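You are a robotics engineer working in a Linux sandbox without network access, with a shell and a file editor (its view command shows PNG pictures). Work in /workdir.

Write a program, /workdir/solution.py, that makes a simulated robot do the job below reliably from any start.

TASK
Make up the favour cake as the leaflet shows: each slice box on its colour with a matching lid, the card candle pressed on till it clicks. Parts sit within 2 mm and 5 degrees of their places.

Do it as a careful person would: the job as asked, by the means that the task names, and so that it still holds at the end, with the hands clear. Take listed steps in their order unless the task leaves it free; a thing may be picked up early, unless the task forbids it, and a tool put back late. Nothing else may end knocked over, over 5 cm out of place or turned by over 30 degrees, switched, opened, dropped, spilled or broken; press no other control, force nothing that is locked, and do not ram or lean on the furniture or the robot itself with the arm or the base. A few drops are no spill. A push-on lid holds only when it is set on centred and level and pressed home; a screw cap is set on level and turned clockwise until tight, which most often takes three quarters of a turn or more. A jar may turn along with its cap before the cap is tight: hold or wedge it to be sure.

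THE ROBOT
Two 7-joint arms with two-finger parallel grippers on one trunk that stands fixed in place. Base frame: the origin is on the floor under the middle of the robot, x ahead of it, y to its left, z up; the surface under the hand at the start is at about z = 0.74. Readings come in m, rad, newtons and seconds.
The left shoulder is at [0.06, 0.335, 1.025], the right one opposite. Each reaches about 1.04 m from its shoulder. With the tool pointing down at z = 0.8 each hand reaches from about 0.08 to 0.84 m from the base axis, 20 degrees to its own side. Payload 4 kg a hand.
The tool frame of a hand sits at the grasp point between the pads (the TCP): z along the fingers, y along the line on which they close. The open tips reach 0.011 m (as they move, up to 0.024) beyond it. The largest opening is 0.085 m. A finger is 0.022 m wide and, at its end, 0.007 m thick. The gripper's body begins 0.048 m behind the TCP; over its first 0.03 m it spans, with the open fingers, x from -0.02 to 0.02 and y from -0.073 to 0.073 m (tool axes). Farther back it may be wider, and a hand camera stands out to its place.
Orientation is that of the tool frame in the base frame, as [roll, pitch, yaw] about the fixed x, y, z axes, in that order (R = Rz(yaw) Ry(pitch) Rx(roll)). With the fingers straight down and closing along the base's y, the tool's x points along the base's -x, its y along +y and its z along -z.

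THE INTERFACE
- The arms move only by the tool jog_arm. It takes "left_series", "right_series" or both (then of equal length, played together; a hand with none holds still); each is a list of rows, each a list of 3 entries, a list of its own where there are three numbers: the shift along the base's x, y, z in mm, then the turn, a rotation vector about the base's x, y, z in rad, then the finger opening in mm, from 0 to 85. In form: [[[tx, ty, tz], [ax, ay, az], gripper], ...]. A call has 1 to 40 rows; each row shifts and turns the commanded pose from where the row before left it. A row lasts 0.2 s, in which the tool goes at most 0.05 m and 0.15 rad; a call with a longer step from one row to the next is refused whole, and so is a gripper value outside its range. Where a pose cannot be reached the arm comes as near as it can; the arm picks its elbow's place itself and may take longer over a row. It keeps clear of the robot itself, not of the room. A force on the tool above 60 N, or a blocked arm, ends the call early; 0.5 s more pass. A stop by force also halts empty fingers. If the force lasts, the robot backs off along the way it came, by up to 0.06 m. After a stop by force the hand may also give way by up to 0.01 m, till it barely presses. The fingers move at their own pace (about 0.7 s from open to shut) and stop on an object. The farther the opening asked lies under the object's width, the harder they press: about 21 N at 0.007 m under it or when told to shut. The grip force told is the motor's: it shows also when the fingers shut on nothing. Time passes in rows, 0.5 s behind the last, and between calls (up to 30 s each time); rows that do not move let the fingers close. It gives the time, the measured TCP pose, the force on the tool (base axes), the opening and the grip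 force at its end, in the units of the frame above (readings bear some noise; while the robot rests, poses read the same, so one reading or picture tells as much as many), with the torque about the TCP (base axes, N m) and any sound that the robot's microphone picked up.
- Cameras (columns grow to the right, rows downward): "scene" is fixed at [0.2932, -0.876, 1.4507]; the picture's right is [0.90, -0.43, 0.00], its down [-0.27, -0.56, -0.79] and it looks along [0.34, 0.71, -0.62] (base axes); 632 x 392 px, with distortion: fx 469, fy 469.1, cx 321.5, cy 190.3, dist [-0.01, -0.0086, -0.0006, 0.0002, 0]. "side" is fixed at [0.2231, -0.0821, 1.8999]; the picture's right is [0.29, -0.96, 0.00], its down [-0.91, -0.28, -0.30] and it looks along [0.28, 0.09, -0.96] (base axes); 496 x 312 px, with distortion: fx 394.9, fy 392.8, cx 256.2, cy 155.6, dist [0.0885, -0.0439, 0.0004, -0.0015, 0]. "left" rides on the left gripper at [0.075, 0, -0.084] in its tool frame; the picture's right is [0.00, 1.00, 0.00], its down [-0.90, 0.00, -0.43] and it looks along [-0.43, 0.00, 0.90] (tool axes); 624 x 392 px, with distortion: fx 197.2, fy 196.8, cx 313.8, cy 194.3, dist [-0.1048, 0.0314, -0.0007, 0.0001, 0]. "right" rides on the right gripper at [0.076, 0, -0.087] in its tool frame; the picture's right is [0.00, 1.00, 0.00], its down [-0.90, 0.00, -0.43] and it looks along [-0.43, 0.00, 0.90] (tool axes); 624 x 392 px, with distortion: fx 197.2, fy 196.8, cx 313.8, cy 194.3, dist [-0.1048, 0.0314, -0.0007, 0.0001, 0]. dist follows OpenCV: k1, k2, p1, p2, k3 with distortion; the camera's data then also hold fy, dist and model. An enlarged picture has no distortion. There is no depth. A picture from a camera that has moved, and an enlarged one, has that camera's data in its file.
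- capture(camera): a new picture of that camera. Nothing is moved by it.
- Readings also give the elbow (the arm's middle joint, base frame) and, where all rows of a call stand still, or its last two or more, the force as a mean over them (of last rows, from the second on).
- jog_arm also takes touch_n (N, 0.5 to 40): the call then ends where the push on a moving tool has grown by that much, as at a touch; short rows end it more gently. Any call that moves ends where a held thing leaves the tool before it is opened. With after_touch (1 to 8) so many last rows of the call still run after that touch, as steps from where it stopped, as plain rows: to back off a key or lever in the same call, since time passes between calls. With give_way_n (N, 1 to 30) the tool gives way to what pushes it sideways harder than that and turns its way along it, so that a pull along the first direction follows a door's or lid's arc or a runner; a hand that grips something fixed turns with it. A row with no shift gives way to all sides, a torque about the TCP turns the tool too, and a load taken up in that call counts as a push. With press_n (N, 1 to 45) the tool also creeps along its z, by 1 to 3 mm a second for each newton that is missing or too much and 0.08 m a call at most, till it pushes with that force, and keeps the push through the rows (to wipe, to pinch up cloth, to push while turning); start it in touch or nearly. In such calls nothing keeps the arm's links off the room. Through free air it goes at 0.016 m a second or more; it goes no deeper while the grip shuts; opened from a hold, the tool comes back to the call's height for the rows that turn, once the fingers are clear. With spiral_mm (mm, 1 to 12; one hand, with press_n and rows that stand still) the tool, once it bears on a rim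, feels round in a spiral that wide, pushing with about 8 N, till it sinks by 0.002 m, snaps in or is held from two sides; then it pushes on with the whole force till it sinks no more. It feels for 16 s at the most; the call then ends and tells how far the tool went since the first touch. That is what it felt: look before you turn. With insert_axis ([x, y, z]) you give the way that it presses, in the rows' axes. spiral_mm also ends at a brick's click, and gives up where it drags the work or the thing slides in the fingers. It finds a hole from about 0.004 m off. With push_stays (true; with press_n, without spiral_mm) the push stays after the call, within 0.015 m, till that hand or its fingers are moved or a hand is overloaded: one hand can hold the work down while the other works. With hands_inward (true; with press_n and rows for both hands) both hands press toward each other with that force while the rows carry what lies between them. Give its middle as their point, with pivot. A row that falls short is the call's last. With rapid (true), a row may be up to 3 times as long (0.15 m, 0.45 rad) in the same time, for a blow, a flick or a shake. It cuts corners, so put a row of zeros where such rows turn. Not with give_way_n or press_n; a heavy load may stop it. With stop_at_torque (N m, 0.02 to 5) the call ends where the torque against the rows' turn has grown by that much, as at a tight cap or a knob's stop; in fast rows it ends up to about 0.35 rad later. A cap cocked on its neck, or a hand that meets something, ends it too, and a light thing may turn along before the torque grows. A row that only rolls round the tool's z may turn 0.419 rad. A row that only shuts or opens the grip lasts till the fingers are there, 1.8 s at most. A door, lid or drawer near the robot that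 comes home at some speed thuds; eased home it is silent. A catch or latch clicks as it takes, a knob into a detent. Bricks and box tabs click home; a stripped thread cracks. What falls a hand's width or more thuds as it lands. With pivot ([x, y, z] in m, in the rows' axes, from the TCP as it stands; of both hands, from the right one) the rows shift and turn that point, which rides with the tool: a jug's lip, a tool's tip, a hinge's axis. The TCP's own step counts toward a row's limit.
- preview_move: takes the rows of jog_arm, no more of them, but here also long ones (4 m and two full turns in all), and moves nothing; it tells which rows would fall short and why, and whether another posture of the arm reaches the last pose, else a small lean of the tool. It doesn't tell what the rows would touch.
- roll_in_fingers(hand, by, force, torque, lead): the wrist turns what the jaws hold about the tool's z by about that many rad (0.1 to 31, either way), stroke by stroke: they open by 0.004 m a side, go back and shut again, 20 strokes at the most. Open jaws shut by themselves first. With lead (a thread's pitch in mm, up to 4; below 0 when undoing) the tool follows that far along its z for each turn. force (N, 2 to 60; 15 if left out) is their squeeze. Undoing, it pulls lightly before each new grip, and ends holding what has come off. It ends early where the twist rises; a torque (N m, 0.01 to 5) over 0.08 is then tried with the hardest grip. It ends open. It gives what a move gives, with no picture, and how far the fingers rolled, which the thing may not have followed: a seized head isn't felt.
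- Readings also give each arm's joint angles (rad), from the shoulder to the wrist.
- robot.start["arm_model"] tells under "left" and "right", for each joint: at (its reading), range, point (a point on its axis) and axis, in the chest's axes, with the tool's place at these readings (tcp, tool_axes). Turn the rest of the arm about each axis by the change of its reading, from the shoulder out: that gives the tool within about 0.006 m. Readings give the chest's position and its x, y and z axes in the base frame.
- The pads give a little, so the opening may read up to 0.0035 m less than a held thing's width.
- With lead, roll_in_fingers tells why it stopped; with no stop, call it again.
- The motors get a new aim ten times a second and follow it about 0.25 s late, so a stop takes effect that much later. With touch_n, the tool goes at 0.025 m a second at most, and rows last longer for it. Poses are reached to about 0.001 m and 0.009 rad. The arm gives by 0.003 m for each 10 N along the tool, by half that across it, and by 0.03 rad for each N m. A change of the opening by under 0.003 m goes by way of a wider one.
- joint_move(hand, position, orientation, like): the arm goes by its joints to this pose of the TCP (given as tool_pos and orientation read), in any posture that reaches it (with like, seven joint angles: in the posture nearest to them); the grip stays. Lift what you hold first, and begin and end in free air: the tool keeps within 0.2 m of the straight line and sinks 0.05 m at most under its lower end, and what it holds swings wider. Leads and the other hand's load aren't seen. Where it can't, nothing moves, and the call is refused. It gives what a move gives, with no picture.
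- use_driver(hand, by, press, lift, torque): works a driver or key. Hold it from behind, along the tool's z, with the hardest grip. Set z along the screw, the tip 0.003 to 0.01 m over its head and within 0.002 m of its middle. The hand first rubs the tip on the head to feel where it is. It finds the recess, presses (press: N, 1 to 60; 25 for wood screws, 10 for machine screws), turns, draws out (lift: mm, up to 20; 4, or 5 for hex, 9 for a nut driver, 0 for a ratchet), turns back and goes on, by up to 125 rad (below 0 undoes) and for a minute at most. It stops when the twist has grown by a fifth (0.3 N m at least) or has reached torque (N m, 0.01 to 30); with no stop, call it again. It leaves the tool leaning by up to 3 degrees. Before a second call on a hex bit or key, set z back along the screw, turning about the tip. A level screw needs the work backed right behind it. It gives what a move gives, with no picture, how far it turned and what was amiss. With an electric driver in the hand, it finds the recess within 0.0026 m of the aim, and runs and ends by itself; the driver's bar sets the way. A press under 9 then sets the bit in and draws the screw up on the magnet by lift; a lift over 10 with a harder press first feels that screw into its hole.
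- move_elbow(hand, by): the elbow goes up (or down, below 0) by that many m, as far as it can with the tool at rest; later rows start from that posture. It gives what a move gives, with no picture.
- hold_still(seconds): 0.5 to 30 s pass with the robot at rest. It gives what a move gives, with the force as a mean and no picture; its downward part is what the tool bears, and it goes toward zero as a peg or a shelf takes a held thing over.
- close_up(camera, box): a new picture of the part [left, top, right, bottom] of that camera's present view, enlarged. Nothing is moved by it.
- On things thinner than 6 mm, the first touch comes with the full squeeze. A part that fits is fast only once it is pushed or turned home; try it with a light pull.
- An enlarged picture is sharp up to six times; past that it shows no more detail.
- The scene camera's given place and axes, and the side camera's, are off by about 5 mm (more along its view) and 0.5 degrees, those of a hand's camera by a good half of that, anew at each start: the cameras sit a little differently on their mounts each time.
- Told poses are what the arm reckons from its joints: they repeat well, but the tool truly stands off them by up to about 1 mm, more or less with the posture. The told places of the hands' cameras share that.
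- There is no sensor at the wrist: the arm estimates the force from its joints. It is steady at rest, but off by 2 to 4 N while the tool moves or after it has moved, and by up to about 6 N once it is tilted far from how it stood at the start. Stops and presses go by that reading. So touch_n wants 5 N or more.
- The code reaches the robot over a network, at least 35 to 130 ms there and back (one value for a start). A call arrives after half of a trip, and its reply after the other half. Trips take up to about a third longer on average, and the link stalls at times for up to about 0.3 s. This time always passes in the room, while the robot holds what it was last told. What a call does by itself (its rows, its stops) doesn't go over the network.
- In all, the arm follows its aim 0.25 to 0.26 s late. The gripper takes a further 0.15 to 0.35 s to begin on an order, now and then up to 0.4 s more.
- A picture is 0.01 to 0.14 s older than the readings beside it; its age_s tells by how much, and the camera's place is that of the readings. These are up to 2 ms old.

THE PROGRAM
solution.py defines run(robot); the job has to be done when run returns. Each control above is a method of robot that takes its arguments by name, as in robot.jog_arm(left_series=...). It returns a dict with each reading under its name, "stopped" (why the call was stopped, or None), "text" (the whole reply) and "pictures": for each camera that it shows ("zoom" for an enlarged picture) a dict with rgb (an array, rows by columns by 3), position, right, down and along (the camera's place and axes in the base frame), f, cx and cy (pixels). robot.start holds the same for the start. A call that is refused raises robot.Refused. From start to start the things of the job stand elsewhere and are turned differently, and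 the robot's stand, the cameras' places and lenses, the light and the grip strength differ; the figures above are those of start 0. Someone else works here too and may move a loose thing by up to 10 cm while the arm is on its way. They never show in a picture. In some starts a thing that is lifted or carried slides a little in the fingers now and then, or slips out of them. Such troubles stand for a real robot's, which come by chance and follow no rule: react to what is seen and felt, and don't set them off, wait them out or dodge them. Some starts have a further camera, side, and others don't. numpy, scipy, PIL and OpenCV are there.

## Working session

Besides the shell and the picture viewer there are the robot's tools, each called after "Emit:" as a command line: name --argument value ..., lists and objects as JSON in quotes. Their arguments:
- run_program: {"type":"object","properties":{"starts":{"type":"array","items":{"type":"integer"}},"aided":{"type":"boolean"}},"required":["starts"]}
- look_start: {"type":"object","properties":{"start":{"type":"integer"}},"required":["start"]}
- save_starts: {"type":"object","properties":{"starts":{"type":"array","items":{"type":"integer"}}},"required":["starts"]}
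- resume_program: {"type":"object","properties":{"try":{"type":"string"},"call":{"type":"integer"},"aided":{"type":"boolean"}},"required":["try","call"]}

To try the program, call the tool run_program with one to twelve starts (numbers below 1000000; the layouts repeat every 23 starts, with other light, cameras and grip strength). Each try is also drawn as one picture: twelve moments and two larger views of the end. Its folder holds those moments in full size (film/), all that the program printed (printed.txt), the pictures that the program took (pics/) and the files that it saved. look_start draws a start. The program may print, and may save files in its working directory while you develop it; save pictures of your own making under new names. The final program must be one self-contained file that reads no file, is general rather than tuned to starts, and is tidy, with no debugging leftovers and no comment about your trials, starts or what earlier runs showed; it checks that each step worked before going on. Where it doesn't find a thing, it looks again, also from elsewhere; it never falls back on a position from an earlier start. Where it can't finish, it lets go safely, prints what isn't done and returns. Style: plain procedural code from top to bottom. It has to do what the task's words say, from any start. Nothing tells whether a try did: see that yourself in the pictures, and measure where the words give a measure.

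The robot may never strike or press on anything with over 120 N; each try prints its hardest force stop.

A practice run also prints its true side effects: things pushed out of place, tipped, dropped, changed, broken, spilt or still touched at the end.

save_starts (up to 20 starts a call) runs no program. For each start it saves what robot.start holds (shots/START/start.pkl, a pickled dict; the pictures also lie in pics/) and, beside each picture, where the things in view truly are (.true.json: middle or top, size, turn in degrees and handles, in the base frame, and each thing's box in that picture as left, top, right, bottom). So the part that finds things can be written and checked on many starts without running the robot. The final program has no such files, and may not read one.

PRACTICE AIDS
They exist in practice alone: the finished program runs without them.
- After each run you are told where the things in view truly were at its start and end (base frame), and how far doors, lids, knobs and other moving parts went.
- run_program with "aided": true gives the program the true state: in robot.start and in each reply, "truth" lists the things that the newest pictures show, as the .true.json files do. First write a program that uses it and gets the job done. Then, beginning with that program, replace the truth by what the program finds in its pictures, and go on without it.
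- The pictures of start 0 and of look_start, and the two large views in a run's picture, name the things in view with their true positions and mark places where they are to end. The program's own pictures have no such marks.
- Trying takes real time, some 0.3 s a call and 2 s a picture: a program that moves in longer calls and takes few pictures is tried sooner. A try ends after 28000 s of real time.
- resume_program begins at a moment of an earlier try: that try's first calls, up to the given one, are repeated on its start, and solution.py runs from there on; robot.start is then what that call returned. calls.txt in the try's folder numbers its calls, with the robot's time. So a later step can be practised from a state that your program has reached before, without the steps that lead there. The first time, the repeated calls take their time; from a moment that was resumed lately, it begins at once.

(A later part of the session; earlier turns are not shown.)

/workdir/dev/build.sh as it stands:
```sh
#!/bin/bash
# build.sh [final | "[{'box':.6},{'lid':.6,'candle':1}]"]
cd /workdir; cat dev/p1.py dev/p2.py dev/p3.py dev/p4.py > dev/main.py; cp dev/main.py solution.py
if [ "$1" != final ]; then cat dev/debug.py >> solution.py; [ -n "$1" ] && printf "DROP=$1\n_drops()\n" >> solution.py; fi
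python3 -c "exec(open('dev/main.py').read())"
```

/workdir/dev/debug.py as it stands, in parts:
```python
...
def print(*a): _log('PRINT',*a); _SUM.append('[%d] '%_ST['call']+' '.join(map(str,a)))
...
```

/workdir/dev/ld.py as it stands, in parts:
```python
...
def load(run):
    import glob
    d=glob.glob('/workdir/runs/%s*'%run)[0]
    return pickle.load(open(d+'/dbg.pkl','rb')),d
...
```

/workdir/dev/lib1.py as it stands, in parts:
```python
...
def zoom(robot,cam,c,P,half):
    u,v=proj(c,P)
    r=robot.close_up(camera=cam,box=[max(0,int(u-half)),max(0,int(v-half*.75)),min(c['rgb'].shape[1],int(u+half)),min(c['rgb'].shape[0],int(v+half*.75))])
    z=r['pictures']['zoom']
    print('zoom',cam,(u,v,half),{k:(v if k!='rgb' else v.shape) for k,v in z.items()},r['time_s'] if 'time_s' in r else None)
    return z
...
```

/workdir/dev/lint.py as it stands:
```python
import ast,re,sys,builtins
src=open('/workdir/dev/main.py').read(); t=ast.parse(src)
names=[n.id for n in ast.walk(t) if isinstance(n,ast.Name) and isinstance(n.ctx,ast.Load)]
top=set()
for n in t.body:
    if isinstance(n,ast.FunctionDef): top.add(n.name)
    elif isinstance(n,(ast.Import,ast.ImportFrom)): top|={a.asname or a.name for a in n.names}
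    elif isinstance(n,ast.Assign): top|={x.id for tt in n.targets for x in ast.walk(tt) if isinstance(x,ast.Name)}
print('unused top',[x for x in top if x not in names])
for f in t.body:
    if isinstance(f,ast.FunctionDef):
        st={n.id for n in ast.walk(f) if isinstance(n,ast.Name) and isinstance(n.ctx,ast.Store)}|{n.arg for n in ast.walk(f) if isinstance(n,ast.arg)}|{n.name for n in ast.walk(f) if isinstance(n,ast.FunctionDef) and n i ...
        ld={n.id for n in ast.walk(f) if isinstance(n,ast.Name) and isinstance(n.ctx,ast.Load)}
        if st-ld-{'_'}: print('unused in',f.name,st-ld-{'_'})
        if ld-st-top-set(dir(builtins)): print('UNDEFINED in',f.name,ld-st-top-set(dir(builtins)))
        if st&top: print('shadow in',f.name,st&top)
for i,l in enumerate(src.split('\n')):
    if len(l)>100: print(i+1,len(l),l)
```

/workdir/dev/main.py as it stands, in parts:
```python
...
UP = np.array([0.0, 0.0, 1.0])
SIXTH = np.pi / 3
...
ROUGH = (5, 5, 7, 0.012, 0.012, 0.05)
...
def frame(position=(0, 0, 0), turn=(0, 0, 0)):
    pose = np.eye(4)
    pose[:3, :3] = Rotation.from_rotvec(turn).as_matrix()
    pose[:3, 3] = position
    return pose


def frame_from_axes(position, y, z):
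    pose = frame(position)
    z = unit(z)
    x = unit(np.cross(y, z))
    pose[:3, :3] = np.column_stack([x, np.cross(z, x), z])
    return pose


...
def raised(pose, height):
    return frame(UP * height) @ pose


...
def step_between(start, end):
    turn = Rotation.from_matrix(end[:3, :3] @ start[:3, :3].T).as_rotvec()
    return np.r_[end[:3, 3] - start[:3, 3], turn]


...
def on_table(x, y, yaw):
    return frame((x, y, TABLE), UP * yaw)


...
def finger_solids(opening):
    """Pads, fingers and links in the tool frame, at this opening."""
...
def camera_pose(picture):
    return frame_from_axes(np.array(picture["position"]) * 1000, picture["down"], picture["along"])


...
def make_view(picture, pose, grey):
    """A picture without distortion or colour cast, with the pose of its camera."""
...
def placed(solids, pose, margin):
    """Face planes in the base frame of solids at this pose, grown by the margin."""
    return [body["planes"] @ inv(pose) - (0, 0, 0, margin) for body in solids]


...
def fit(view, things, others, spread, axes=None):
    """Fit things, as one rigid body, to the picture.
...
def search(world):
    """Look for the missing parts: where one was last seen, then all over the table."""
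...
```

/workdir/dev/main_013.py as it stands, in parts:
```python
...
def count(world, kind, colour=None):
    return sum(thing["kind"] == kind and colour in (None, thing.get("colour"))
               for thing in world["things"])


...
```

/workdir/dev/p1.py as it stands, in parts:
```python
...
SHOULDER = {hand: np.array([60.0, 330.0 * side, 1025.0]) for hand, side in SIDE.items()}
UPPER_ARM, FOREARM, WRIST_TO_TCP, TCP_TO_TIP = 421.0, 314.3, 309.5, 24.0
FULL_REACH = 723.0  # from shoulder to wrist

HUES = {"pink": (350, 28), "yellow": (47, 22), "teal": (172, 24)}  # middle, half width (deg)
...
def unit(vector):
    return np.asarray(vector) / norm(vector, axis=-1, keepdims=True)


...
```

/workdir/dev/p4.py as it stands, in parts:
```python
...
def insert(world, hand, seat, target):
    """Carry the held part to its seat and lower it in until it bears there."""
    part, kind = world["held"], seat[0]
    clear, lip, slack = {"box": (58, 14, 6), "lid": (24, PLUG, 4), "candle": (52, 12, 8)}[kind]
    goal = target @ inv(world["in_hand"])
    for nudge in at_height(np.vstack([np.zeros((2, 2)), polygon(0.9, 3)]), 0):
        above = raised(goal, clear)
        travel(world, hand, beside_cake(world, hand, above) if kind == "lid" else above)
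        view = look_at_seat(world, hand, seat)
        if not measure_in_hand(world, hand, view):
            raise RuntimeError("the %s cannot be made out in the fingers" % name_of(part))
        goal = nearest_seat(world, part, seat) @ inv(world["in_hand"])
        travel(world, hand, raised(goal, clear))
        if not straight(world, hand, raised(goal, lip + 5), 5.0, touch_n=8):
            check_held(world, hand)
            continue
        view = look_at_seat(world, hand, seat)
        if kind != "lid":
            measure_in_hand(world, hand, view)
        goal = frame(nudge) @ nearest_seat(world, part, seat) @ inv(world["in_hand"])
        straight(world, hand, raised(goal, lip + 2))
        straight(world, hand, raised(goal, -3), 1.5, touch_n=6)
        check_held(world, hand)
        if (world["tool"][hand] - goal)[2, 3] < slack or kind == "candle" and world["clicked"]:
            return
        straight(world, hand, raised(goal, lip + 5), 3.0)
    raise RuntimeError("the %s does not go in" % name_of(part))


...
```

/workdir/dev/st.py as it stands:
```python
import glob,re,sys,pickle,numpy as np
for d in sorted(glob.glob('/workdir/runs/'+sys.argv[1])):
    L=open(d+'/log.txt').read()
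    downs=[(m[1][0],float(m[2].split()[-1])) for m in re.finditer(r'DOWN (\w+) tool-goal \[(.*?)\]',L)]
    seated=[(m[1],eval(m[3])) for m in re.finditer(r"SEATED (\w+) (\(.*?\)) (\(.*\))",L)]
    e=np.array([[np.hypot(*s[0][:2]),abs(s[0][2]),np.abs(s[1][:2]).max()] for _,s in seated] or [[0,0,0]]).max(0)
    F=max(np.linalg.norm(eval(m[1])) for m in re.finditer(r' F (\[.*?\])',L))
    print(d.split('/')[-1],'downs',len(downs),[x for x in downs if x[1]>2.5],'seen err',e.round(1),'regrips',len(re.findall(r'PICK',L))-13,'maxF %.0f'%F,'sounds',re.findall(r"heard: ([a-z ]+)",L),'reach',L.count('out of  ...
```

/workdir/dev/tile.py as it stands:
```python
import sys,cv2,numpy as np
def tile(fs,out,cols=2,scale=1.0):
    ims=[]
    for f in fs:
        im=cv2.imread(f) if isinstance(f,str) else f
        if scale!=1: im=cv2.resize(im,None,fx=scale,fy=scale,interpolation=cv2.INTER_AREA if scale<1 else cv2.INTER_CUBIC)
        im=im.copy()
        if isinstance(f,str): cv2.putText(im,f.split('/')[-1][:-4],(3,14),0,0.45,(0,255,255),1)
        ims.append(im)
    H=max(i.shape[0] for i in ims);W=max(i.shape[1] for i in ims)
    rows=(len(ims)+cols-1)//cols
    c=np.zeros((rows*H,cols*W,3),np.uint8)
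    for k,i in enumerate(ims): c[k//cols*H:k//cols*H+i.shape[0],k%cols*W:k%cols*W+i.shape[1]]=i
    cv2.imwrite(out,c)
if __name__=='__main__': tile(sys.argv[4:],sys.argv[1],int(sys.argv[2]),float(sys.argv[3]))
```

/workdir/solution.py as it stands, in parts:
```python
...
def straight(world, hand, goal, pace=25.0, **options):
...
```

```bash
cd /workdir; cat > dev/bias.py <<'E'
import glob,re,sys,numpy as np
np.set_printoptions(precision=2,suppress=True)
B=[];Ld=[];T=[];Dn={'box':[],'lid':[],'candle':[]};loc={'box':[],'lid':[]}
for g in sys.argv[1:]:
  for f in sorted(glob.glob('/workdir/runs/%s/log.txt'%g)):
    L=open(f).read()
    yaw=eval(re.findall(r"CAL \w+ \(.*?\) (\(.*?\))",L)[-1])[1][2]
    box={}
    for m in re.finditer(r"SEATED True (\(.*?\)) (\(.*\))",L):
        (kind,k),(p,a)=eval(m[1]),eval(m[2])
        if kind=='candle': continue
        z=complex(*p[:2])*np.exp(1j*np.radians(yaw+60*k)); loc[kind].append(p[:2])
        if kind=='box': box[k]=z;B.append(z)
        else: Ld.append(z);T.append(z+box[k])
    for m in re.finditer(r'DOWN (\w+) tool-goal \[(.*?)\]',L): Dn[m[1]].append([float(x) for x in m[2].split()])
for n,a in (('box',B),('lid on box',Ld),('lid total',T)):
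    a=np.array(a); print(n,len(a),'mean',a.mean().round(2),'sd',a.real.std().round(2),a.imag.std().round(2),'pct',np.percentile(abs(a),[50,90,99,100]))
for k,a in loc.items(): print('local',k,np.mean(a,0),np.std(a,0))
for k,a in Dn.items(): print('down',k,np.mean(a,0),np.std(a,0))
E
python3 dev/bias.py '02[237]_*'; sed -n '/FILL (.box., 5)/,/FILL (.box., 1)/p' runs/027_start2006/log.txt | cut -c1-170; sed -n '/FILL (.lid., 5)/,/FILL (.lid., 1)/p' runs/027_start2006/log.txt | cut -c1-170; ls runs/030_start3019/pics | grep png | tr '\n' ' '
```

```text
box 162 mean (0.13-0.01j) sd 0.27 0.28 pct [0.32 0.64 0.82 0.89]
lid on box 162 mean (0.21+0.05j) sd 0.3 0.35 pct [0.42 0.76 0.98 1.2 ]
lid total 162 mean (0.34+0.04j) sd 0.4 0.45 pct [0.6  1.04 1.35 1.42]
local box [-0.01  0.04] [0.28 0.29]
local lid [-0.01 -0.02] [0.37 0.34]
down box [ 0.31 -0.11  0.57] [0.33 0.32 0.86]
down lid [0.29 0.18 0.16] [0.29 0.36 1.24]
down candle [-0.04  0.02 -0.68] [0.23 0.3  0.62]
[59 111s] FILL ('box', 5)
[59 111s] PLAN teal box ([749.1, 273.0, 739.4], [-0.1, -0.1, -61.9]) 1.02 left lean 0 to None
[59 111s] PLAN teal box ([568.3, 289.0, 739.3], [0.1, 0.1, -106.5]) 1.12 left lean 4 to None
[59 111s] PICK teal box left ([749.1, 273.0, 739.4], [-0.1, -0.1, -61.9])
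[60 116s]   . jog_arm right 15  [379.5, -559.7, 1039.9] F [-1.2, 0.5, -0.8] w 0.0851 0.0 q [1.651, -0.236, 1.33, -1.23] 
[61 120s]   . jog_arm left 15  [729.9, 266.2, 833.5] F [-0.2, 1.0, 0.1] w 0.0199 0.1 q [0.756, 0.119, 1.311, 1.461] 
[62 120s]   likeliest 3 teal box
[62 120s]   fit#23 box 1 ([748.1, 273.0, 741.2], [-0.1, -0.3, -61.9]) share 0.95 moved 0.0
[63 122s]   . jog_arm left 2  [728.4, 266.3, 830.4] F [0.2, 1.9, -0.4] w 0.0199 0.0 q [0.789, 0.117, 1.281, 1.461] 
[64 125s]   . jog_arm left 11 {'touch_n': 8} [728.7, 266.7, 785.2] F [0.2, -0.1, 0.7] w 0.0199 0.1 q [0.829, 0.124, 1.192, 1.457] 
[65 126s]   . jog_arm left 1  [728.6, 266.7, 785.4] F [0.2, 0.2, 0.8] w 0.0024 31.8 q [0.829, 0.124, 1.194, 1.459] 
[66 128s]   . jog_arm left 8  [728.7, 265.9, 821.9] F [-0.8, -0.1, 0.7] w 0.0024 32.0 q [0.796, 0.122, 1.265, 1.459] 
[67 128s]   likeliest 5 teal box
[67 128s]   fit#24 box 1 ([748.5, 272.0, 778.0], [0.1, -0.5, -62.2]) share 0.95 moved 0.0
[68 136s]   . jog_arm left 29  [601.8, -99.9, 848.1] F [0.8, 1.8, -0.2] w 0.0024 32.1 q [0.583, 0.089, 1.426, 0.888] 
[69 136s]   fit#25 board 1 ([599.1, -50.9, 740.6], [-0.0, -0.0, -1.0]) share 0.92 moved 1.3
[69 136s]   fit#26 box 1 ([621.1, -93.2, 804.2], [-0.1, 0.0, -61.0]) share 0.94 moved 0.8
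[69 136s] INHAND change ([0.7, -0.4, 0.2], [-0.0, 0.1, -0.2])
[70 138s]   . jog_arm left 4  [601.7, -97.4, 849.4] F [0.2, 0.1, -0.5] w 0.0024 32.0 q [0.6, 0.089, 1.417, 0.89] 
[71 140s]   . jog_arm left 9 {'touch_n': 8} [601.2, -97.4, 809.4] F [-0.7, 0.0, 0.5] w 0.0024 32.3 q [0.658, 0.093, 1.328, 0.887] 
[72 140s]   fit#27 board 1 ([598.9, -51.0, 741.0], [-0.1, -0.0, -1.0]) share 0.94 moved 0.4
[72 140s]   fit#28 box 1 ([620.6, -90.7, 765.4], [-0.2, -0.1, -61.0]) share 0.96 moved 0.2
[72 140s] INHAND change ([0.1, 0.1, -0.2], [-0.0, -0.1, 0.0])
[73 142s]   . jog_arm left 2  [601.3, -97.6, 807.5] F [0.1, 0.3, 0.7] w 0.0024 32.0 q [0.66, 0.093, 1.325, 0.887] 
[74 145s]   . jog_arm left 14 {'touch_n': 6} [601.7, -98.1, 791.7] F [0.8, 0.5, 1.4] w 0.0024 31.7 q [0.672, 0.093, 1.293, 0.885] !! ["stopped in row 14 (left hand): the 
[74 145s] DOWN box tool-goal [ 0.2 -0.6  0.6] [0.8, 0.5, 1.4]
[75 146s]   . jog_arm left 1  [601.7, -98.1, 791.7] F [0.7, -0.1, 0.8] w 0.014 0.0 q [0.672, 0.093, 1.293, 0.885] 
[76 148s]   . jog_arm left 4  [602.1, -98.4, 833.3] F [0.6, 0.3, 0.7] w 0.014 0.0 q [0.62, 0.093, 1.384, 0.888] 
[77 148s]   fit#29 board 1 ([598.9, -51.5, 740.8], [-0.1, 0.0, -1.0]) share 0.93 moved 0.6
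[77 148s]   fit#30 box 1 ([621.1, -91.7, 747.0], [0.0, -0.3, -61.1]) share 0.96 moved 0.9
[77 148s] SEATED True ('box', 5) ([0.4, -0.1, 0.2], [0.1, -0.3, -0.1])
[77 148s] FILL ('box', 0)
[77 148s] PLAN pink box ([566.1, 133.1, 739.6], [0.0, 0.1, -171.5]) 0.55 left lean 12 to None
[77 148s] PLAN pink box ([323.5, 2.3, 739.5], [0.0, -0.1, -19.5]) 0.58 left lean 12 to None
[77 148s] PICK pink box left ([566.1, 133.1, 739.6], [0.0, 0.1, -171.5])
[78 150s]   . jog_arm left 8  [539.9, 115.4, 836.9] F [1.1, -1.0, 0.5] w 0.0199 0.0 q [1.367, 0.188, 1.108, 0.812] 
[79 150s]   likeliest 3 pink box
[79 150s]   fit#31 box 1 ([566.9, 127.9, 741.0], [0.3, 0.0, -171.7]) share 0.91 moved 0.0
[80 153s]   . jog_arm left 2  [541.3, 112.0, 832.7] F [1.2, -1.6, 0.5] w 0.0199 0.0 q [1.356, 0.188, 1.107, 0.808] 
[81 156s]   . jog_arm left 11 {'touch_n': 8} [540.4, 121.5, 788.0] F [0.4, -0.4, 0.9] w 0.0199 0.1 q [1.41, 0.201, 0.997, 0.798] 
[82 157s]   . jog_arm left 1  [540.4, 121.4, 788.1] F [0.5, -0.5, 1.0] w 0.0024 32.1 q [1.412, 0.204, 0.995, 0.803] 
[83 159s]   . jog_arm left 7  [541.1, 120.7, 824.3] F [1.1, -0.3, -0.2] w 0.0024 32.1 q [1.384, 0.201, 1.073, 0.817] 
[84 159s]   likeliest 5 pink box
[84 159s]   fit#32 box 1 ([568.5, 126.9, 777.7], [0.3, -0.0, -172.1]) share 0.93 moved 0.0
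[85 167s]   . jog_arm left 33  [673.3, -50.5, 852.2] F [-1.8, 0.0, -0.4] w 0.0024 32.5 q [0.602, -0.599, 1.384, -1.859] 
[86 167s]   fit#33 board 2 ([598.1, -51.4, 740.6], [-0.1, -0.0, -1.0]) share 0.93 moved 0.8
[86 167s]   fit#34 box 1 ([644.9, -52.2, 805.8], [0.4, 0.3, -1.4]) share 0.88 moved 0.8
[86 167s] INHAND change ([-0.1, 0.3, 0.7], [0.5, 0.0, -0.2])
[87 169s]   . jog_arm left 4  [672.2, -50.5, 851.2] F [0.1, 0.5, -1.3] w 0.0024 32.5 q [0.644, -0.6, 1.353, -1.854] 
[88 172s]   . jog_arm left 9 {'touch_n': 8} [671.8, -50.5, 811.5] F [-1.2, 1.8, 1.4] w 0.0024 31.9 q [0.698, -0.642, 1.279, -1.813] 
[89 172s]   fit#35 board 2 ([598.1, -51.4, 741.0], [-0.1, 0.0, -1.1]) share 0.93 moved 0.4
[89 172s]   fit#36 box 1 ([643.8, -52.7, 765.0], [0.0, -0.1, -0.9]) share 0.88 moved 0.1
[89 172s] INHAND change ([0.1, 0.1, 0.0], [0.1, -0.0, 0.0])
[90 173s]   . jog_arm left 2  [672.2, -50.1, 808.6] F [-1.7, 1.7, 0.7] w 0.0024 32.1 q [0.681, -0.642, 1.292, -1.81] 
[91 177s]   . jog_arm left 14 {'touch_n': 6} [672.5, -50.7, 794.2] F [-1.6, 0.8, 4.6] w 0.0024 31.6 q [0.689, -0.644, 1.265, -1.805] 
[91 177s] DOWN box tool-goal [ 0.8 -0.6  0.8] [-1.6, 0.8, 4.6]
[92 178s]   . jog_arm left 1  [672.3, -50.7, 794.1] F [-0.2, 0.3, 0.2] w 0.014 0.2 q [0.689, -0.642, 1.265, -1.806] 
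[93 180s]   . jog_arm left 4  [672.9, -41.7, 834.6] F [-0.1, 1.1, 0.8] w 0.014 0.1 q [0.675, -0.625, 1.33, -1.815] 
[94 180s]   fit#37 board 2 ([598.2, -51.5, 741.1], [-0.1, -0.1, -1.0]) share 0.93 moved 0.2
[94 180s]   fit#38 box 1 ([643.8, -52.8, 747.3], [0.0, 0.1, -1.3]) share 0.87 moved 0.6
[94 180s] SEATED True ('box', 0) ([0.1, -0.5, 0.1], [0.1, 0.2, -0.3])
[94 180s] FILL ('box', 1)
[175 337s] FILL ('lid', 5)
[175 337s] PLAN teal lid ([581.4, -315.6, 739.4], [0.0, 0.1, 8.8]) 0.64 right lean 4 to None
[175 337s] PLAN teal lid ([460.5, -417.9, 739.1], [-0.2, -0.0, 130.0]) 0.66 right lean 4 to None
[175 337s] PICK teal lid right ([581.4, -315.6, 739.4], [0.0, 0.1, 8.8])
[176 342s]   . jog_arm left 19  [380.7, 559.9, 1038.5] F [-1.6, -0.1, -0.2] w 0.014 0.1 q [1.627, 0.033, 1.29, 1.464] 
[177 347s]   . jog_arm right 23  [592.8, -313.1, 828.8] F [-0.7, 0.4, -0.9] w 0.0315 0.0 q [1.407, -0.124, 1.025, 0.34] 
[178 347s]   likeliest 3 teal lid
[178 347s]   fit#74 lid 1 ([581.3, -314.6, 741.3], [0.0, 0.2, 8.8]) share 0.92 moved 0.0
[179 349s]   . jog_arm right 2  [592.2, -312.3, 825.4] F [-0.8, 0.4, -0.9] w 0.0315 0.1 q [1.412, -0.124, 1.014, 0.339] 
[180 352s]   . jog_arm right 11 {'touch_n': 8} [589.1, -313.2, 779.7] F [-0.4, 0.2, -0.5] w 0.0315 0.1 q [1.456, -0.133, 0.908, 0.346] 
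[181 353s]   . jog_arm right 1  [589.1, -313.2, 779.9] F [-0.2, 0.0, 0.1] w 0.0133 37.8 q [1.456, -0.133, 0.908, 0.346] 
[182 355s]   . jog_arm right 8  [588.9, -313.6, 816.8] F [0.4, 0.6, -1.7] w 0.0133 37.7 q [1.433, -0.12, 0.988, 0.339] 
[183 355s]   likeliest 5 teal lid
[183 355s]   fit#75 lid 1 ([581.6, -314.7, 778.9], [-0.2, 0.1, 9.2]) share 0.77 moved 0.0
[184 360s]   . jog_arm right 16  [540.5, -184.8, 847.6] F [-0.6, 0.1, -1.0] w 0.0133 37.8 q [1.576, -0.435, 0.993, -0.841] 
[185 360s]   fit#76 board 7 ([600.0, -49.8, 741.5], [-0.0, 0.1, -1.0]) share 0.89 moved 3.1
[185 360s]   fit#77 lid 1 ([536.7, -178.0, 809.6], [0.0, 0.4, -60.6]) share 0.71 moved 0.4
[185 360s]   fit#78 lid 1 ([536.7, -178.1, 809.7], [0.0, 0.2, -60.6]) share 0.70 moved 0.5
[185 360s]   fit#79 lid 1 ([537.5, -178.5, 810.6], [0.4, -0.1, -60.7]) share 0.71 moved 1.8
[185 360s] INHAND change ([0.4, 0.1, 0.1], [0.0, -0.1, 0.4])
[186 363s]   . jog_arm right 8  [625.9, -96.6, 847.4] F [-0.7, 0.1, -1.3] w 0.0133 38.0 q [1.108, -0.449, 1.218, -1.044] 
[187 365s]   . jog_arm right 4 {'touch_n': 8} [625.4, -97.1, 835.5] F [-1.8, 1.0, -0.1] w 0.0133 37.8 q [1.122, -0.454, 1.192, -1.037] 
[188 365s]   fit#80 board 7 ([599.0, -50.7, 741.4], [-0.0, 0.1, -0.8]) share 0.88 moved 1.3
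[189 366s]   . jog_arm right 2  [625.1, -97.6, 832.8] F [-1.7, 0.8, -0.6] w 0.0133 38.2 q [1.117, -0.45, 1.197, -1.04] 
[190 369s]   . jog_arm right 10 {'touch_n': 6} [625.9, -97.0, 823.4] F [-1.2, 0.9, 3.4] w 0.0133 37.9 q [1.117, -0.454, 1.185, -1.028] 
[190 369s] DOWN lid tool-goal [ 0.8  0.4 -0.1] [-1.2, 0.9, 3.4]
[191 371s]   . jog_arm right 1  [625.9, -97.0, 823.0] F [-0.5, 0.8, -1.2] w 0.0252 0.1 q [1.119, -0.454, 1.182, -1.028] 
[192 372s]   . jog_arm right 4  [627.5, -99.8, 864.2] F [-0.5, 0.7, -1.3] w 0.0252 0.2 q [1.07, -0.431, 1.269, -1.047] 
[193 372s]   fit#81 board 7 ([599.2, -50.9, 741.3], [-0.1, 0.0, -0.9]) share 0.89 moved 0.3
[193 372s]   fit#82 lid 1 ([621.7, -90.6, 785.4], [-0.2, 0.3, -60.9]) share 0.92 moved 0.4
[193 372s] SEATED True ('lid', 5) ([-0.2, 0.4, 0.1], [-0.1, 0.3, 0.1])
[193 372s] FILL ('lid', 0)
[193 372s] PLAN pink lid ([609.7, -434.0, 739.5], [-0.0, 0.1, 0.1]) 0.24 right lean 4 to None
[193 372s] PLAN pink lid ([819.5, -446.7, 740.0], [-0.0, -0.0, -78.0]) 0.78 right lean 16 to None
[193 372s] PICK pink lid right ([609.7, -434.0, 739.5], [-0.0, 0.1, 0.1])
[194 377s]   . jog_arm right 18  [613.9, -437.7, 826.5] F [-0.7, -0.5, 0.2] w 0.0318 0.1 q [1.401, -0.042, 0.916, 1.168] 
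[195 377s]   likeliest 3 pink lid
[195 377s]   fit#83 lid 1 ([608.9, -432.6, 741.3], [-0.2, 0.2, 0.1]) share 0.93 moved 0.0
[196 379s]   . jog_arm right 2  [613.6, -435.7, 824.1] F [-0.5, -0.5, 0.2] w 0.0318 0.0 q [1.407, -0.04, 0.908, 1.164] 
[197 382s]   . jog_arm right 10 {'touch_n': 8} [614.9, -432.8, 778.9] F [0.4, -0.1, 0.7] w 0.0318 0.1 q [1.433, -0.038, 0.812, 1.162] 
[198 383s]   . jog_arm right 1  [614.8, -432.8, 779.0] F [0.9, -0.5, 0.5] w 0.0136 37.8 q [1.435, -0.04, 0.81, 1.154] 
[199 385s]   . jog_arm right 7  [614.7, -433.3, 815.2] F [-0.2, 0.1, -1.1] w 0.0136 37.7 q [1.412, -0.038, 0.888, 1.148] 
[200 385s]   likeliest 5 pink lid
[200 385s]   fit#84 lid 1 ([608.3, -432.2, 778.4], [-0.2, 0.1, 0.1]) share 0.80 moved 0.0
[201 390s]   . jog_arm right 17  [674.0, -139.7, 847.0] F [-0.7, -1.5, -0.9] w 0.0136 38.0 q [1.051, -0.044, 1.112, 0.641] 
[202 390s]   fit#85 board 8 ([598.4, -49.7, 741.2], [-0.1, 0.1, -0.9]) share 0.84 moved 1.4
[202 390s]   fit#86 lid 1 ([667.7, -138.3, 810.1], [-0.2, 0.1, -0.4]) share 0.78 moved 1.4
[202 390s] INHAND change ([0.0, 0.6, 1.3], [-0.2, 0.2, 0.4])
[203 394s]   . jog_arm right 14  [650.3, -52.9, 845.8] F [-0.5, 0.5, -1.7] w 0.0136 37.6 q [1.009, -0.038, 1.126, 0.476] 
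[204 396s]   . jog_arm right 4 {'touch_n': 8} [650.3, -53.2, 833.7] F [-0.4, 0.7, -1.1] w 0.0136 38.0 q [1.025, -0.038, 1.098, 0.478] 
[205 396s]   fit#87 board 8 ([598.9, -50.7, 741.2], [0.0, 0.0, -1.0]) share 0.80 moved 1.0
[206 397s]   . jog_arm right 2  [650.9, -53.8, 831.2] F [-0.9, 0.7, -1.4] w 0.0136 37.8 q [1.026, -0.038, 1.093, 0.48] 
[207 400s]   . jog_arm right 10 {'touch_n': 6} [651.1, -53.4, 822.4] F [-2.5, 0.6, 3.7] w 0.0136 37.1 q [1.033, -0.037, 1.075, 0.48] 
[207 400s] DOWN lid tool-goal [0.3 0.1 0.3] [-2.5, 0.6, 3.7]
[208 402s]   . jog_arm right 1  [651.0, -53.4, 822.7] F [-1.6, 1.2, -0.5] w 0.0259 0.0 q [1.033, -0.037, 1.075, 0.478] 
[209 403s]   . jog_arm right 4  [648.8, -56.1, 863.7] F [0.4, 0.3, -0.4] w 0.0259 0.0 q [1.005, -0.033, 1.155, 0.476] 
[210 403s]   fit#88 board 8 ([598.8, -50.7, 741.3], [0.1, -0.0, -1.1]) share 0.78 moved 0.1
[210 403s]   fit#89 lid 1 ([644.5, -52.3, 785.6], [-0.2, 0.2, -1.3]) share 0.80 moved 0.6
[210 403s] SEATED True ('lid', 0) ([0.1, -0.3, 0.3], [-0.2, 0.2, 0.0])
[210 403s] FILL ('lid', 1)
000_left.png 000_right.png 000_scene.png 000_side.png 007_right.png 008_zoom.png 011_right.png 013_zoom.png 016_zoom.png 018_zoom.png 022_zoom.png 025_right.png 026_zoom.png 027_zoom.png 028_zoom.png 029_zoom.png 030_zoom.png 031_zoom.png 032_zoom.png 033_zoom.png 035_zoom.png 036_zoom.png 037_zoom.png 038_zoom.png 041_right.png 042_zoom.png 043_zoom.png 044_zoom.png 048_zoom.png 050_zoom.png 053_zoom.png 055_zoom.png 058_left.png 059_zoom.png 060_zoom.png 061_zoom.png 062_zoom.png 065_left.png 067_zoom.png 074_zoom.png 077_zoom.png 080_zoom.png 086_zoom.png 088_zoom.png 097_zoom.png 098_zoom.png 101_zoom.png 107_zoom.png 109_zoom.png 114_zoom.png 120_zoom.png 123_zoom.png 129_zoom.png 132_zoom.png 138_zoom.png 141_zoom.png 147_zoom.png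 150_zoom.png 156_zoom.png 163_zoom.png 165_zoom.png 171_zoom.png 173_zoom.png 177_zoom.png 182_zoom.png 184_zoom.png 190_zoom.png 192_zoom.png 196_zoom.png 201_zoom.png 203_zoom.png 209_zoom.png 211_zoom.png 214_zoom.png 220_zoom.png 222_zoom.png 227_zoom.png 230_zoom.png 233_zoom.png 238_zoom.png 240_zoom.png 246_zoom.png 248_zoom.png 253_zoom.png 258_zoom.png 261_zoom.png 267_zoom.png 269_zoom.png 272_zoom.png 277_zoom.png 280_zoom.png 285_zoom.png 287_zoom.png 290_zoom.png 296_zoom.png 298_zoom.png 303_zoom.png 305_zoom.png 309_zoom.png 314_zoom.png 316_zoom.png 321_zoom.png 324_zoom.png 327_zoom.png 332_zoom.png 334_zoom.png 339_zoom.png 342_zoom.png 345_zoom.png 350_zoom.png 352_zoom.png 357_zoom.png 360_zoom.png 363_zoom.png 368_zoom.png 371_zoom.png 376_zoom.png 379_zoom.png 382_zoom.png 387_zoom.png 
```

View /workdir/runs/030_start3019/film.png

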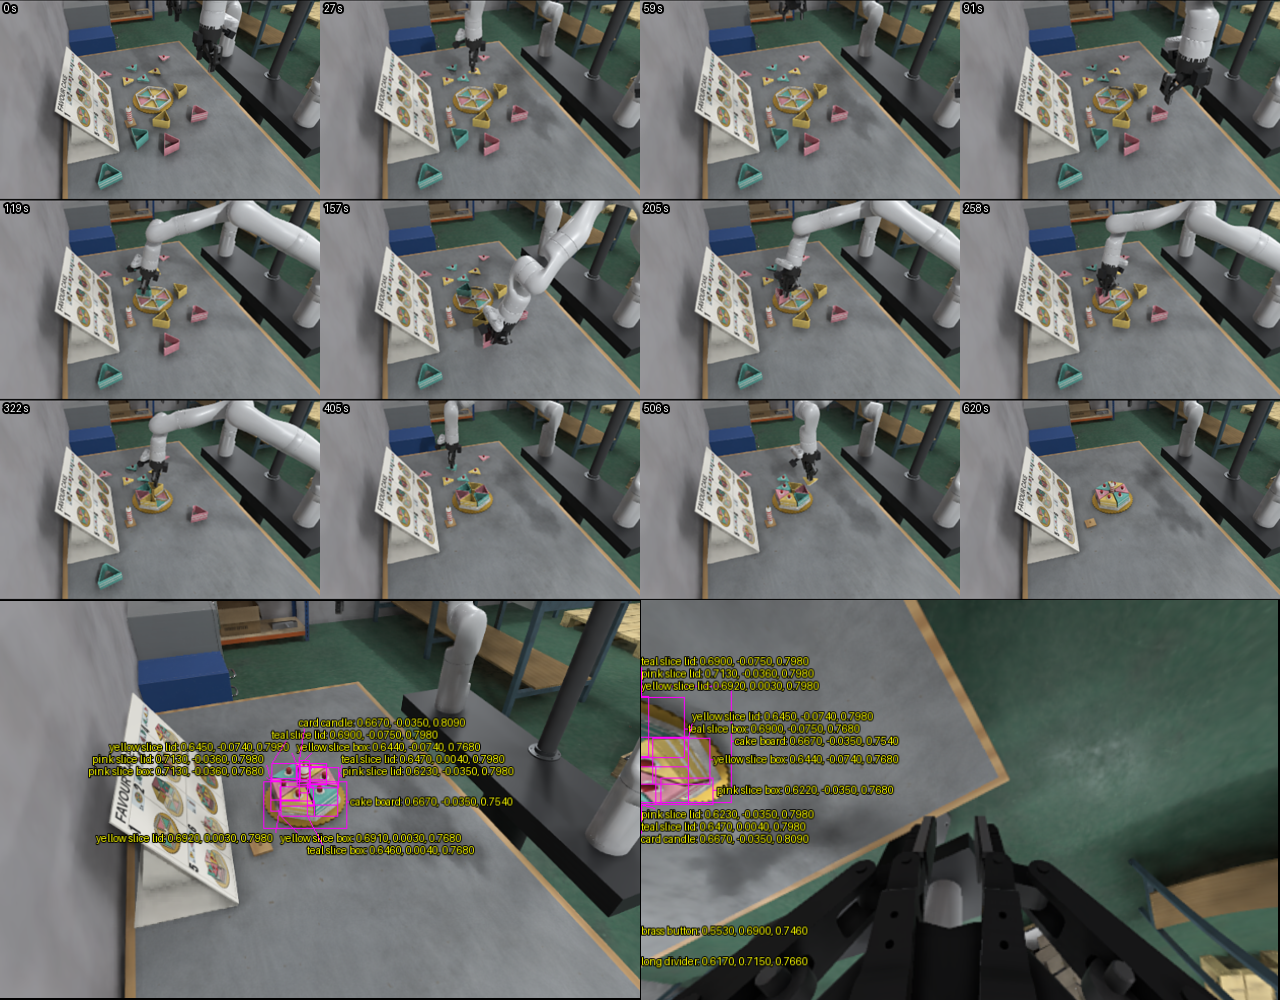

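```bash
cd /workdir && cat > dev/endfit.py <<'E'
import json,glob,sys
exec(open('/workdir/dev/main.py').read())
def V(f):
    j=json.load(open(f[:-3]+'json')); j['rgb']=cv2.imread(f)[:,:,::-1]
    return make_view(j,camera_pose(j),1)
mount=frame_from_axes((75,0,-84),(-.9,0,-.43),(-.43,0,.9))
def endfit(run,x,y,yaw,last=3):
  out=[]
  for f in sorted(glob.glob('/workdir/runs/%s/pics/*zoom.png'%run))[-last:]:
    v=V(f); v['fingers']=placed(finger_solids(28),v['pose']@inv(mount),8)
    b={'kind':'board','pose':on_table(x,y,np.radians(yaw+90))}
    P=[frame(turn=UP*k*SIXTH)@frame((45.5,0,6)) for k in range(6)]
    c=[b]+[{'kind':'box','pose':b['pose']@p} for p in P]+[{'kind':'lid','pose':b['pose']@p@frame(38*UP)} for p in P]
    can=[{'kind':'candle','pose':raised(b['pose'],h)} for h in (16,70)]
    m,s=fit(v,c,can,ROUGH)
    for t in c: t['pose']=m@t['pose']
    r=[]
    for t in c[7:]:
        m,s2=fit(v,[t],[o for o in c if o is not t]+can,(1,1,.1,.002,.002,.02))
        r.append(step_between(t['pose'],m@t['pose'])[:2] if s2>.6 else [np.nan]*2)
    out.append(r); print(f[-12:],'share %.2f'%s,np.round(r,1).tolist())
if __name__=='__main__': endfit(sys.argv[1],*map(float,sys.argv[2:5]))
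E
python3 dev/endfit.py 030_start3015 606 -36 -89; d=runs/030_start3019; python3 dev/tile.py out/s3019.png 3 0.8 $d/pics/{120,123,129,132,138,141,147,150,156,163,165,171}_zoom.png; sed -n 76,150p $d/calls.txt | awk '{printf "%s %s %s | ", $1,$2,$4}'
```

```text
321_zoom.png share 0.64 [[-0.1, -0.1], [0.3, -0.0], [nan, nan], [nan, nan], [-0.3, 0.1], [1.5, 0.0]]
324_zoom.png share 0.61 [[-0.0, -0.1], [0.3, 0.1], [nan, nan], [nan, nan], [-0.3, 0.1], [1.6, 0.0]]
329_zoom.png share 0.60 [[-0.1, -0.1], [0.2, 0.0], [nan, nan], [nan, nan], [-0.3, 0.2], [1.4, 0.2]]
76 132.6 jog_arm | 77 133.3 jog_arm | 78 135.3 jog_arm | 79 135.4 close_up | 80 140.2 close_up | 81 148.5 jog_arm | 82 148.5 close_up | 83 150.8 jog_arm | 84 153.6 jog_arm | 85 154.7 jog_arm | 86 156.7 jog_arm | 87 156.7 close_up | 88 161.7 jog_arm | 89 161.7 close_up | 90 163.7 jog_arm | 91 165.1 move_elbow | 92 167.5 jog_arm | 93 167.5 close_up | 94 168.8 jog_arm | 95 170.7 jog_arm | 96 172.0 jog_arm | 97 174.2 jog_arm | 98 174.3 close_up | 99 176.0 jog_arm | 100 178.5 jog_arm | 101 178.6 close_up | 102 179.9 jog_arm | 103 182.2 jog_arm | 104 183.5 jog_arm | 105 186.4 jog_arm | 106 186.4 close_up | 107 188.2 jog_arm | 108 190.6 jog_arm | 109 190.6 close_up | 110 191.9 jog_arm | 111 193.9 jog_arm | 112 195.3 jog_arm | 113 197.5 jog_arm | 114 197.6 close_up | 115 199.4 jog_arm | 116 201.7 jog_arm | 117 201.8 close_up | 118 203.1 jog_arm | 119 205.3 jog_arm | 120 206.7 jog_arm | 121 209.5 jog_arm | 122 209.5 close_up | 123 211.5 jog_arm | 124 213.8 jog_arm | 125 213.9 close_up | 126 215.3 jog_arm | 127 217.6 jog_arm | 128 218.9 jog_arm | 129 223.2 jog_arm | 130 223.3 close_up | 131 224.4 jog_arm | 132 227.8 jog_arm | 133 229.0 jog_arm | 134 230.3 jog_arm | 135 232.6 jog_arm | 136 232.7 close_up | 137 239.8 jog_arm | 138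 239.9 close_up | 139 242.3 jog_arm | 140 245.1 jog_arm | 141 246.4 jog_arm | 142 248.6 jog_arm | 143 248.7 close_up | 144 253.7 jog_arm | 145 253.8 close_up | 146 255.7 jog_arm | 147 258.1 jog_arm | 148 258.1 close_up | 149 259.6 jog_arm | 150 263.2 jog_arm | 
```

View /workdir/out/s3019.png

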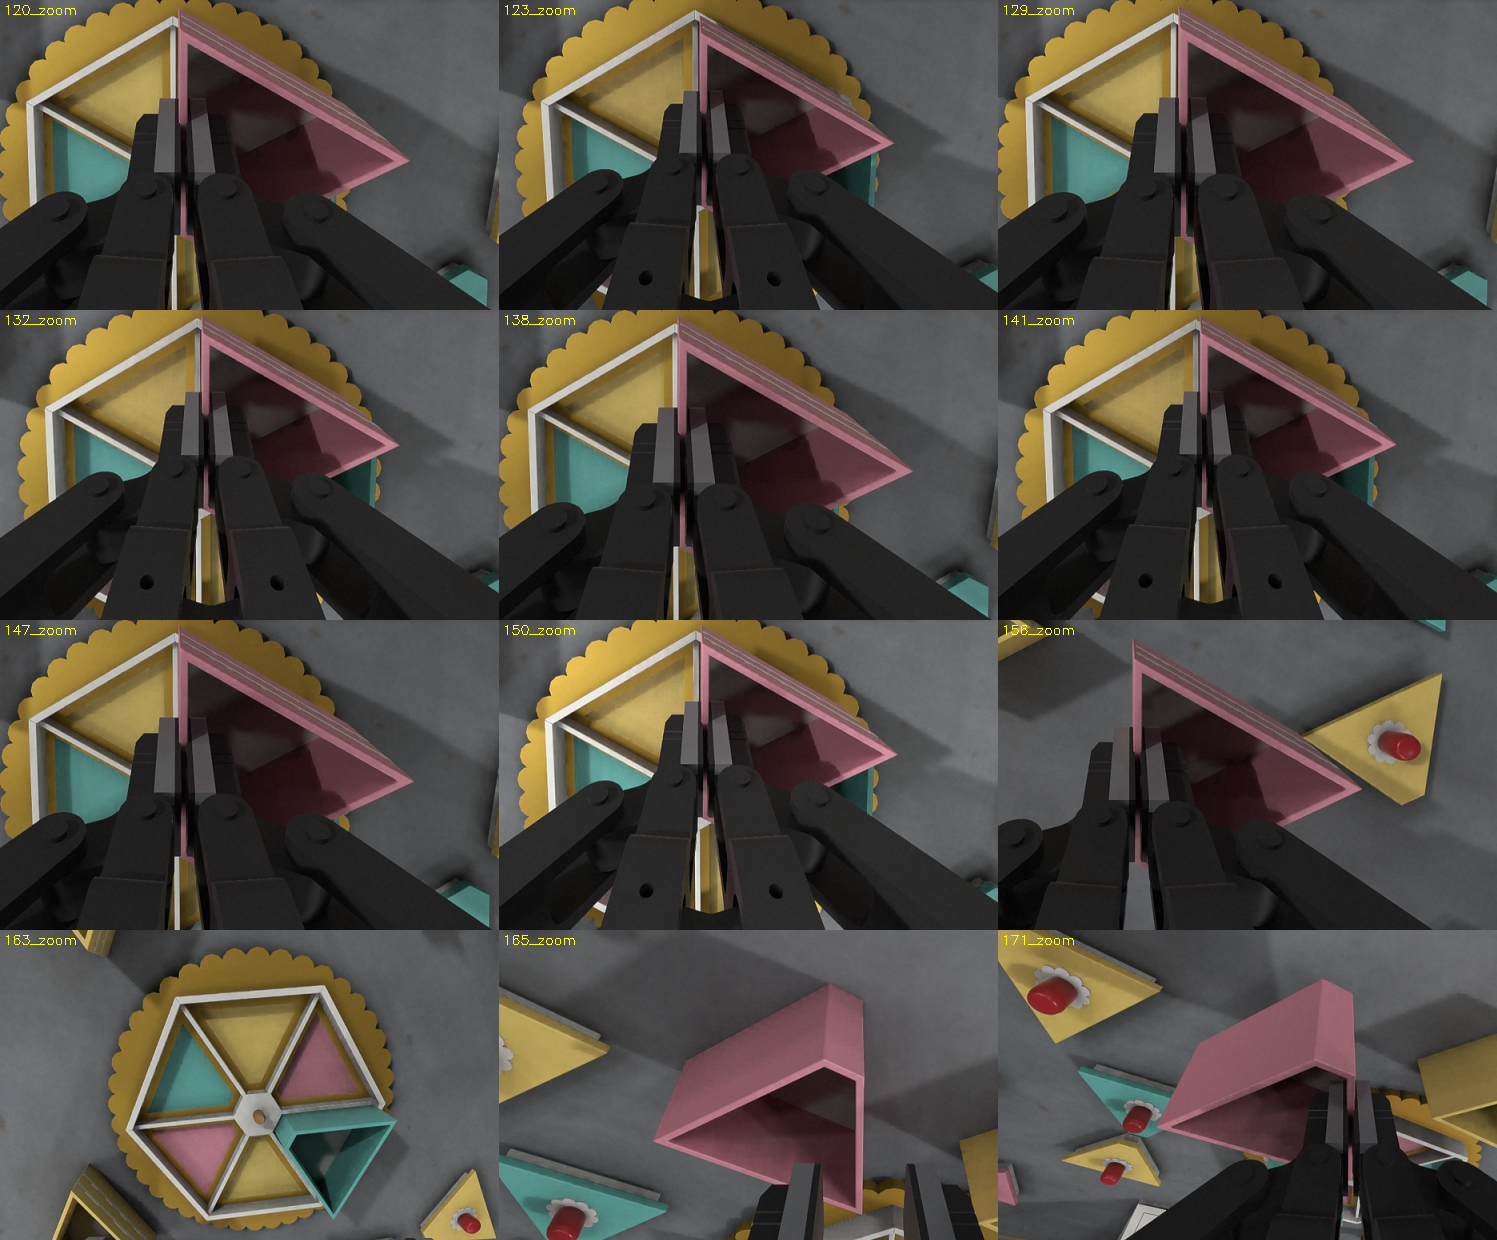

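```bash
cd /workdir && cat > dev/drift.py <<'E'
import glob,re,sys,numpy as np
np.set_printoptions(precision=2,suppress=True)
R={}
for f in sorted(glob.glob('/workdir/runs/%s/log.txt'%sys.argv[1])):
    J=[]
    for l in open(f):
        m=re.search(r"\. jog_arm (\w+) .*?(\[[-\d., ]+\]) F",l)
        if m: J.append((m[1],np.array(eval(m[2]))))
        m=re.search(r'DOWN (\w+) tool-goal \[(.*?)\]',l)
        if m: J[-1]+=(m[1],np.array([float(x) for x in m[2].split()]))
    for i,j in enumerate(J):
        if len(j)>2 and j[3][2]<3:
            g=j[1]-j[3]; R.setdefault((j[2],j[0]),[]).append([(J[i+k][1]-g)[:2] for k in (-2,-1,0,1)])
for k,a in sorted(R.items()):
    a=np.array(a); print(k,len(a),'mean lip5,lip2,down,open',a.mean(0).round(2).tolist(),'sd',a.std(0).round(2).tolist())
E
python3 dev/drift.py '02[237]_*'; python3 dev/st.py '02[237]_*' | cut -c1-70 | grep -v 'downs 13 \[\]'
```

```text
('box', 'left') 151 mean lip5,lip2,down,open [[0.01, 0.06], [0.05, -0.0], [0.31, -0.13], [0.27, -0.1]] sd [[0.44, 0.47], [0.39, 0.38], [0.34, 0.32], [0.34, 0.32]]
('box', 'right') 11 mean lip5,lip2,down,open [[0.0, -0.12], [-0.02, -0.15], [0.33, 0.05], [0.27, 0.04]] sd [[0.52, 0.34], [0.51, 0.47], [0.17, 0.27], [0.17, 0.24]]
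('candle', 'left') 19 mean lip5,lip2,down,open [[-0.12, 0.07], [0.04, 0.03], [-0.07, -0.01], [-0.09, -0.01]] sd [[0.31, 0.34], [0.32, 0.25], [0.25, 0.31], [0.25, 0.3]]
('candle', 'right') 8 mean lip5,lip2,down,open [[0.16, 0.1], [0.03, -0.05], [0.04, 0.09], [0.06, 0.11]] sd [[0.34, 0.32], [0.23, 0.41], [0.16, 0.28], [0.16, 0.28]]
('lid', 'left') 22 mean lip5,lip2,down,open [[0.0, -0.1], [-0.1, 0.04], [0.21, -0.19], [0.19, -0.2]] sd [[0.68, 0.77], [0.38, 0.45], [0.21, 0.37], [0.27, 0.37]]
('lid', 'right') 139 mean lip5,lip2,down,open [[0.31, 0.13], [-0.04, -0.03], [0.3, 0.24], [0.2, 0.15]] sd [[0.59, 0.63], [0.33, 0.39], [0.29, 0.32], [0.35, 0.34]]
022_start1014 downs 14 [('b', 7.5)] seen err [0.8 0.8 0.3] regrips 1 m
022_start1018 downs 14 [('b', 7.3)] seen err [0.9 0.8 0.8] regrips 0 m
022_start1022 downs 14 [('l', 4.2)] seen err [1.2 0.5 0.3] regrips 0 m
023_start1031 downs 15 [('l', 4.4), ('l', 5.1)] seen err [1.  0.5 0.5]
027_start1033 downs 14 [('l', 11.3)] seen err [0.8 0.6 0.3] regrips 3 
027_start2006 downs 13 [('l', 3.8)] seen err [0.6 0.6 0.5] regrips 1 m
```

```bash
cd /workdir && python3 - <<'E'
s=open('dev/p4.py').read()
a='''        straight(world, hand, raised(goal, -3), 1.5, touch_n=6)
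'''
b='''        inward = unit((SHOULDER[hand] - goal[:3, 3]) * (1, 1, 0))
        straight(world, hand, frame(ARM_GIVE * inward) @ raised(goal, -3), 1.5, touch_n=6)
'''
assert s.count(a)==1
open('dev/p4.py','w').write(s.replace(a,b))
s=open('dev/p1.py').read()
a='FULL_REACH = 723.0  # from shoulder to wrist\n'
assert s.count(a)==1
open('dev/p1.py','w').write(s.replace(a,a+'ARM_GIVE = 0.5  # the hand yields this far outward as it presses a part down\n'))
E
dev/build.sh final && python3 dev/lint.py; diff dev/final_030.py solution.py; cp solution.py dev/final_031.py
```

```text
unused top ['run']
UNDEFINED in attempt {'trouble'}
27a28
> ARM_GIVE = 0.5  # the hand yields this far outward as it presses a part down
1442c1443,1444
<         straight(world, hand, raised(goal, -3), 1.5, touch_n=6)
---
>         inward = unit((SHOULDER[hand] - goal[:3, 3]) * (1, 1, 0))
>         straight(world, hand, frame(ARM_GIVE * inward) @ raised(goal, -3), 1.5, touch_n=6)
```

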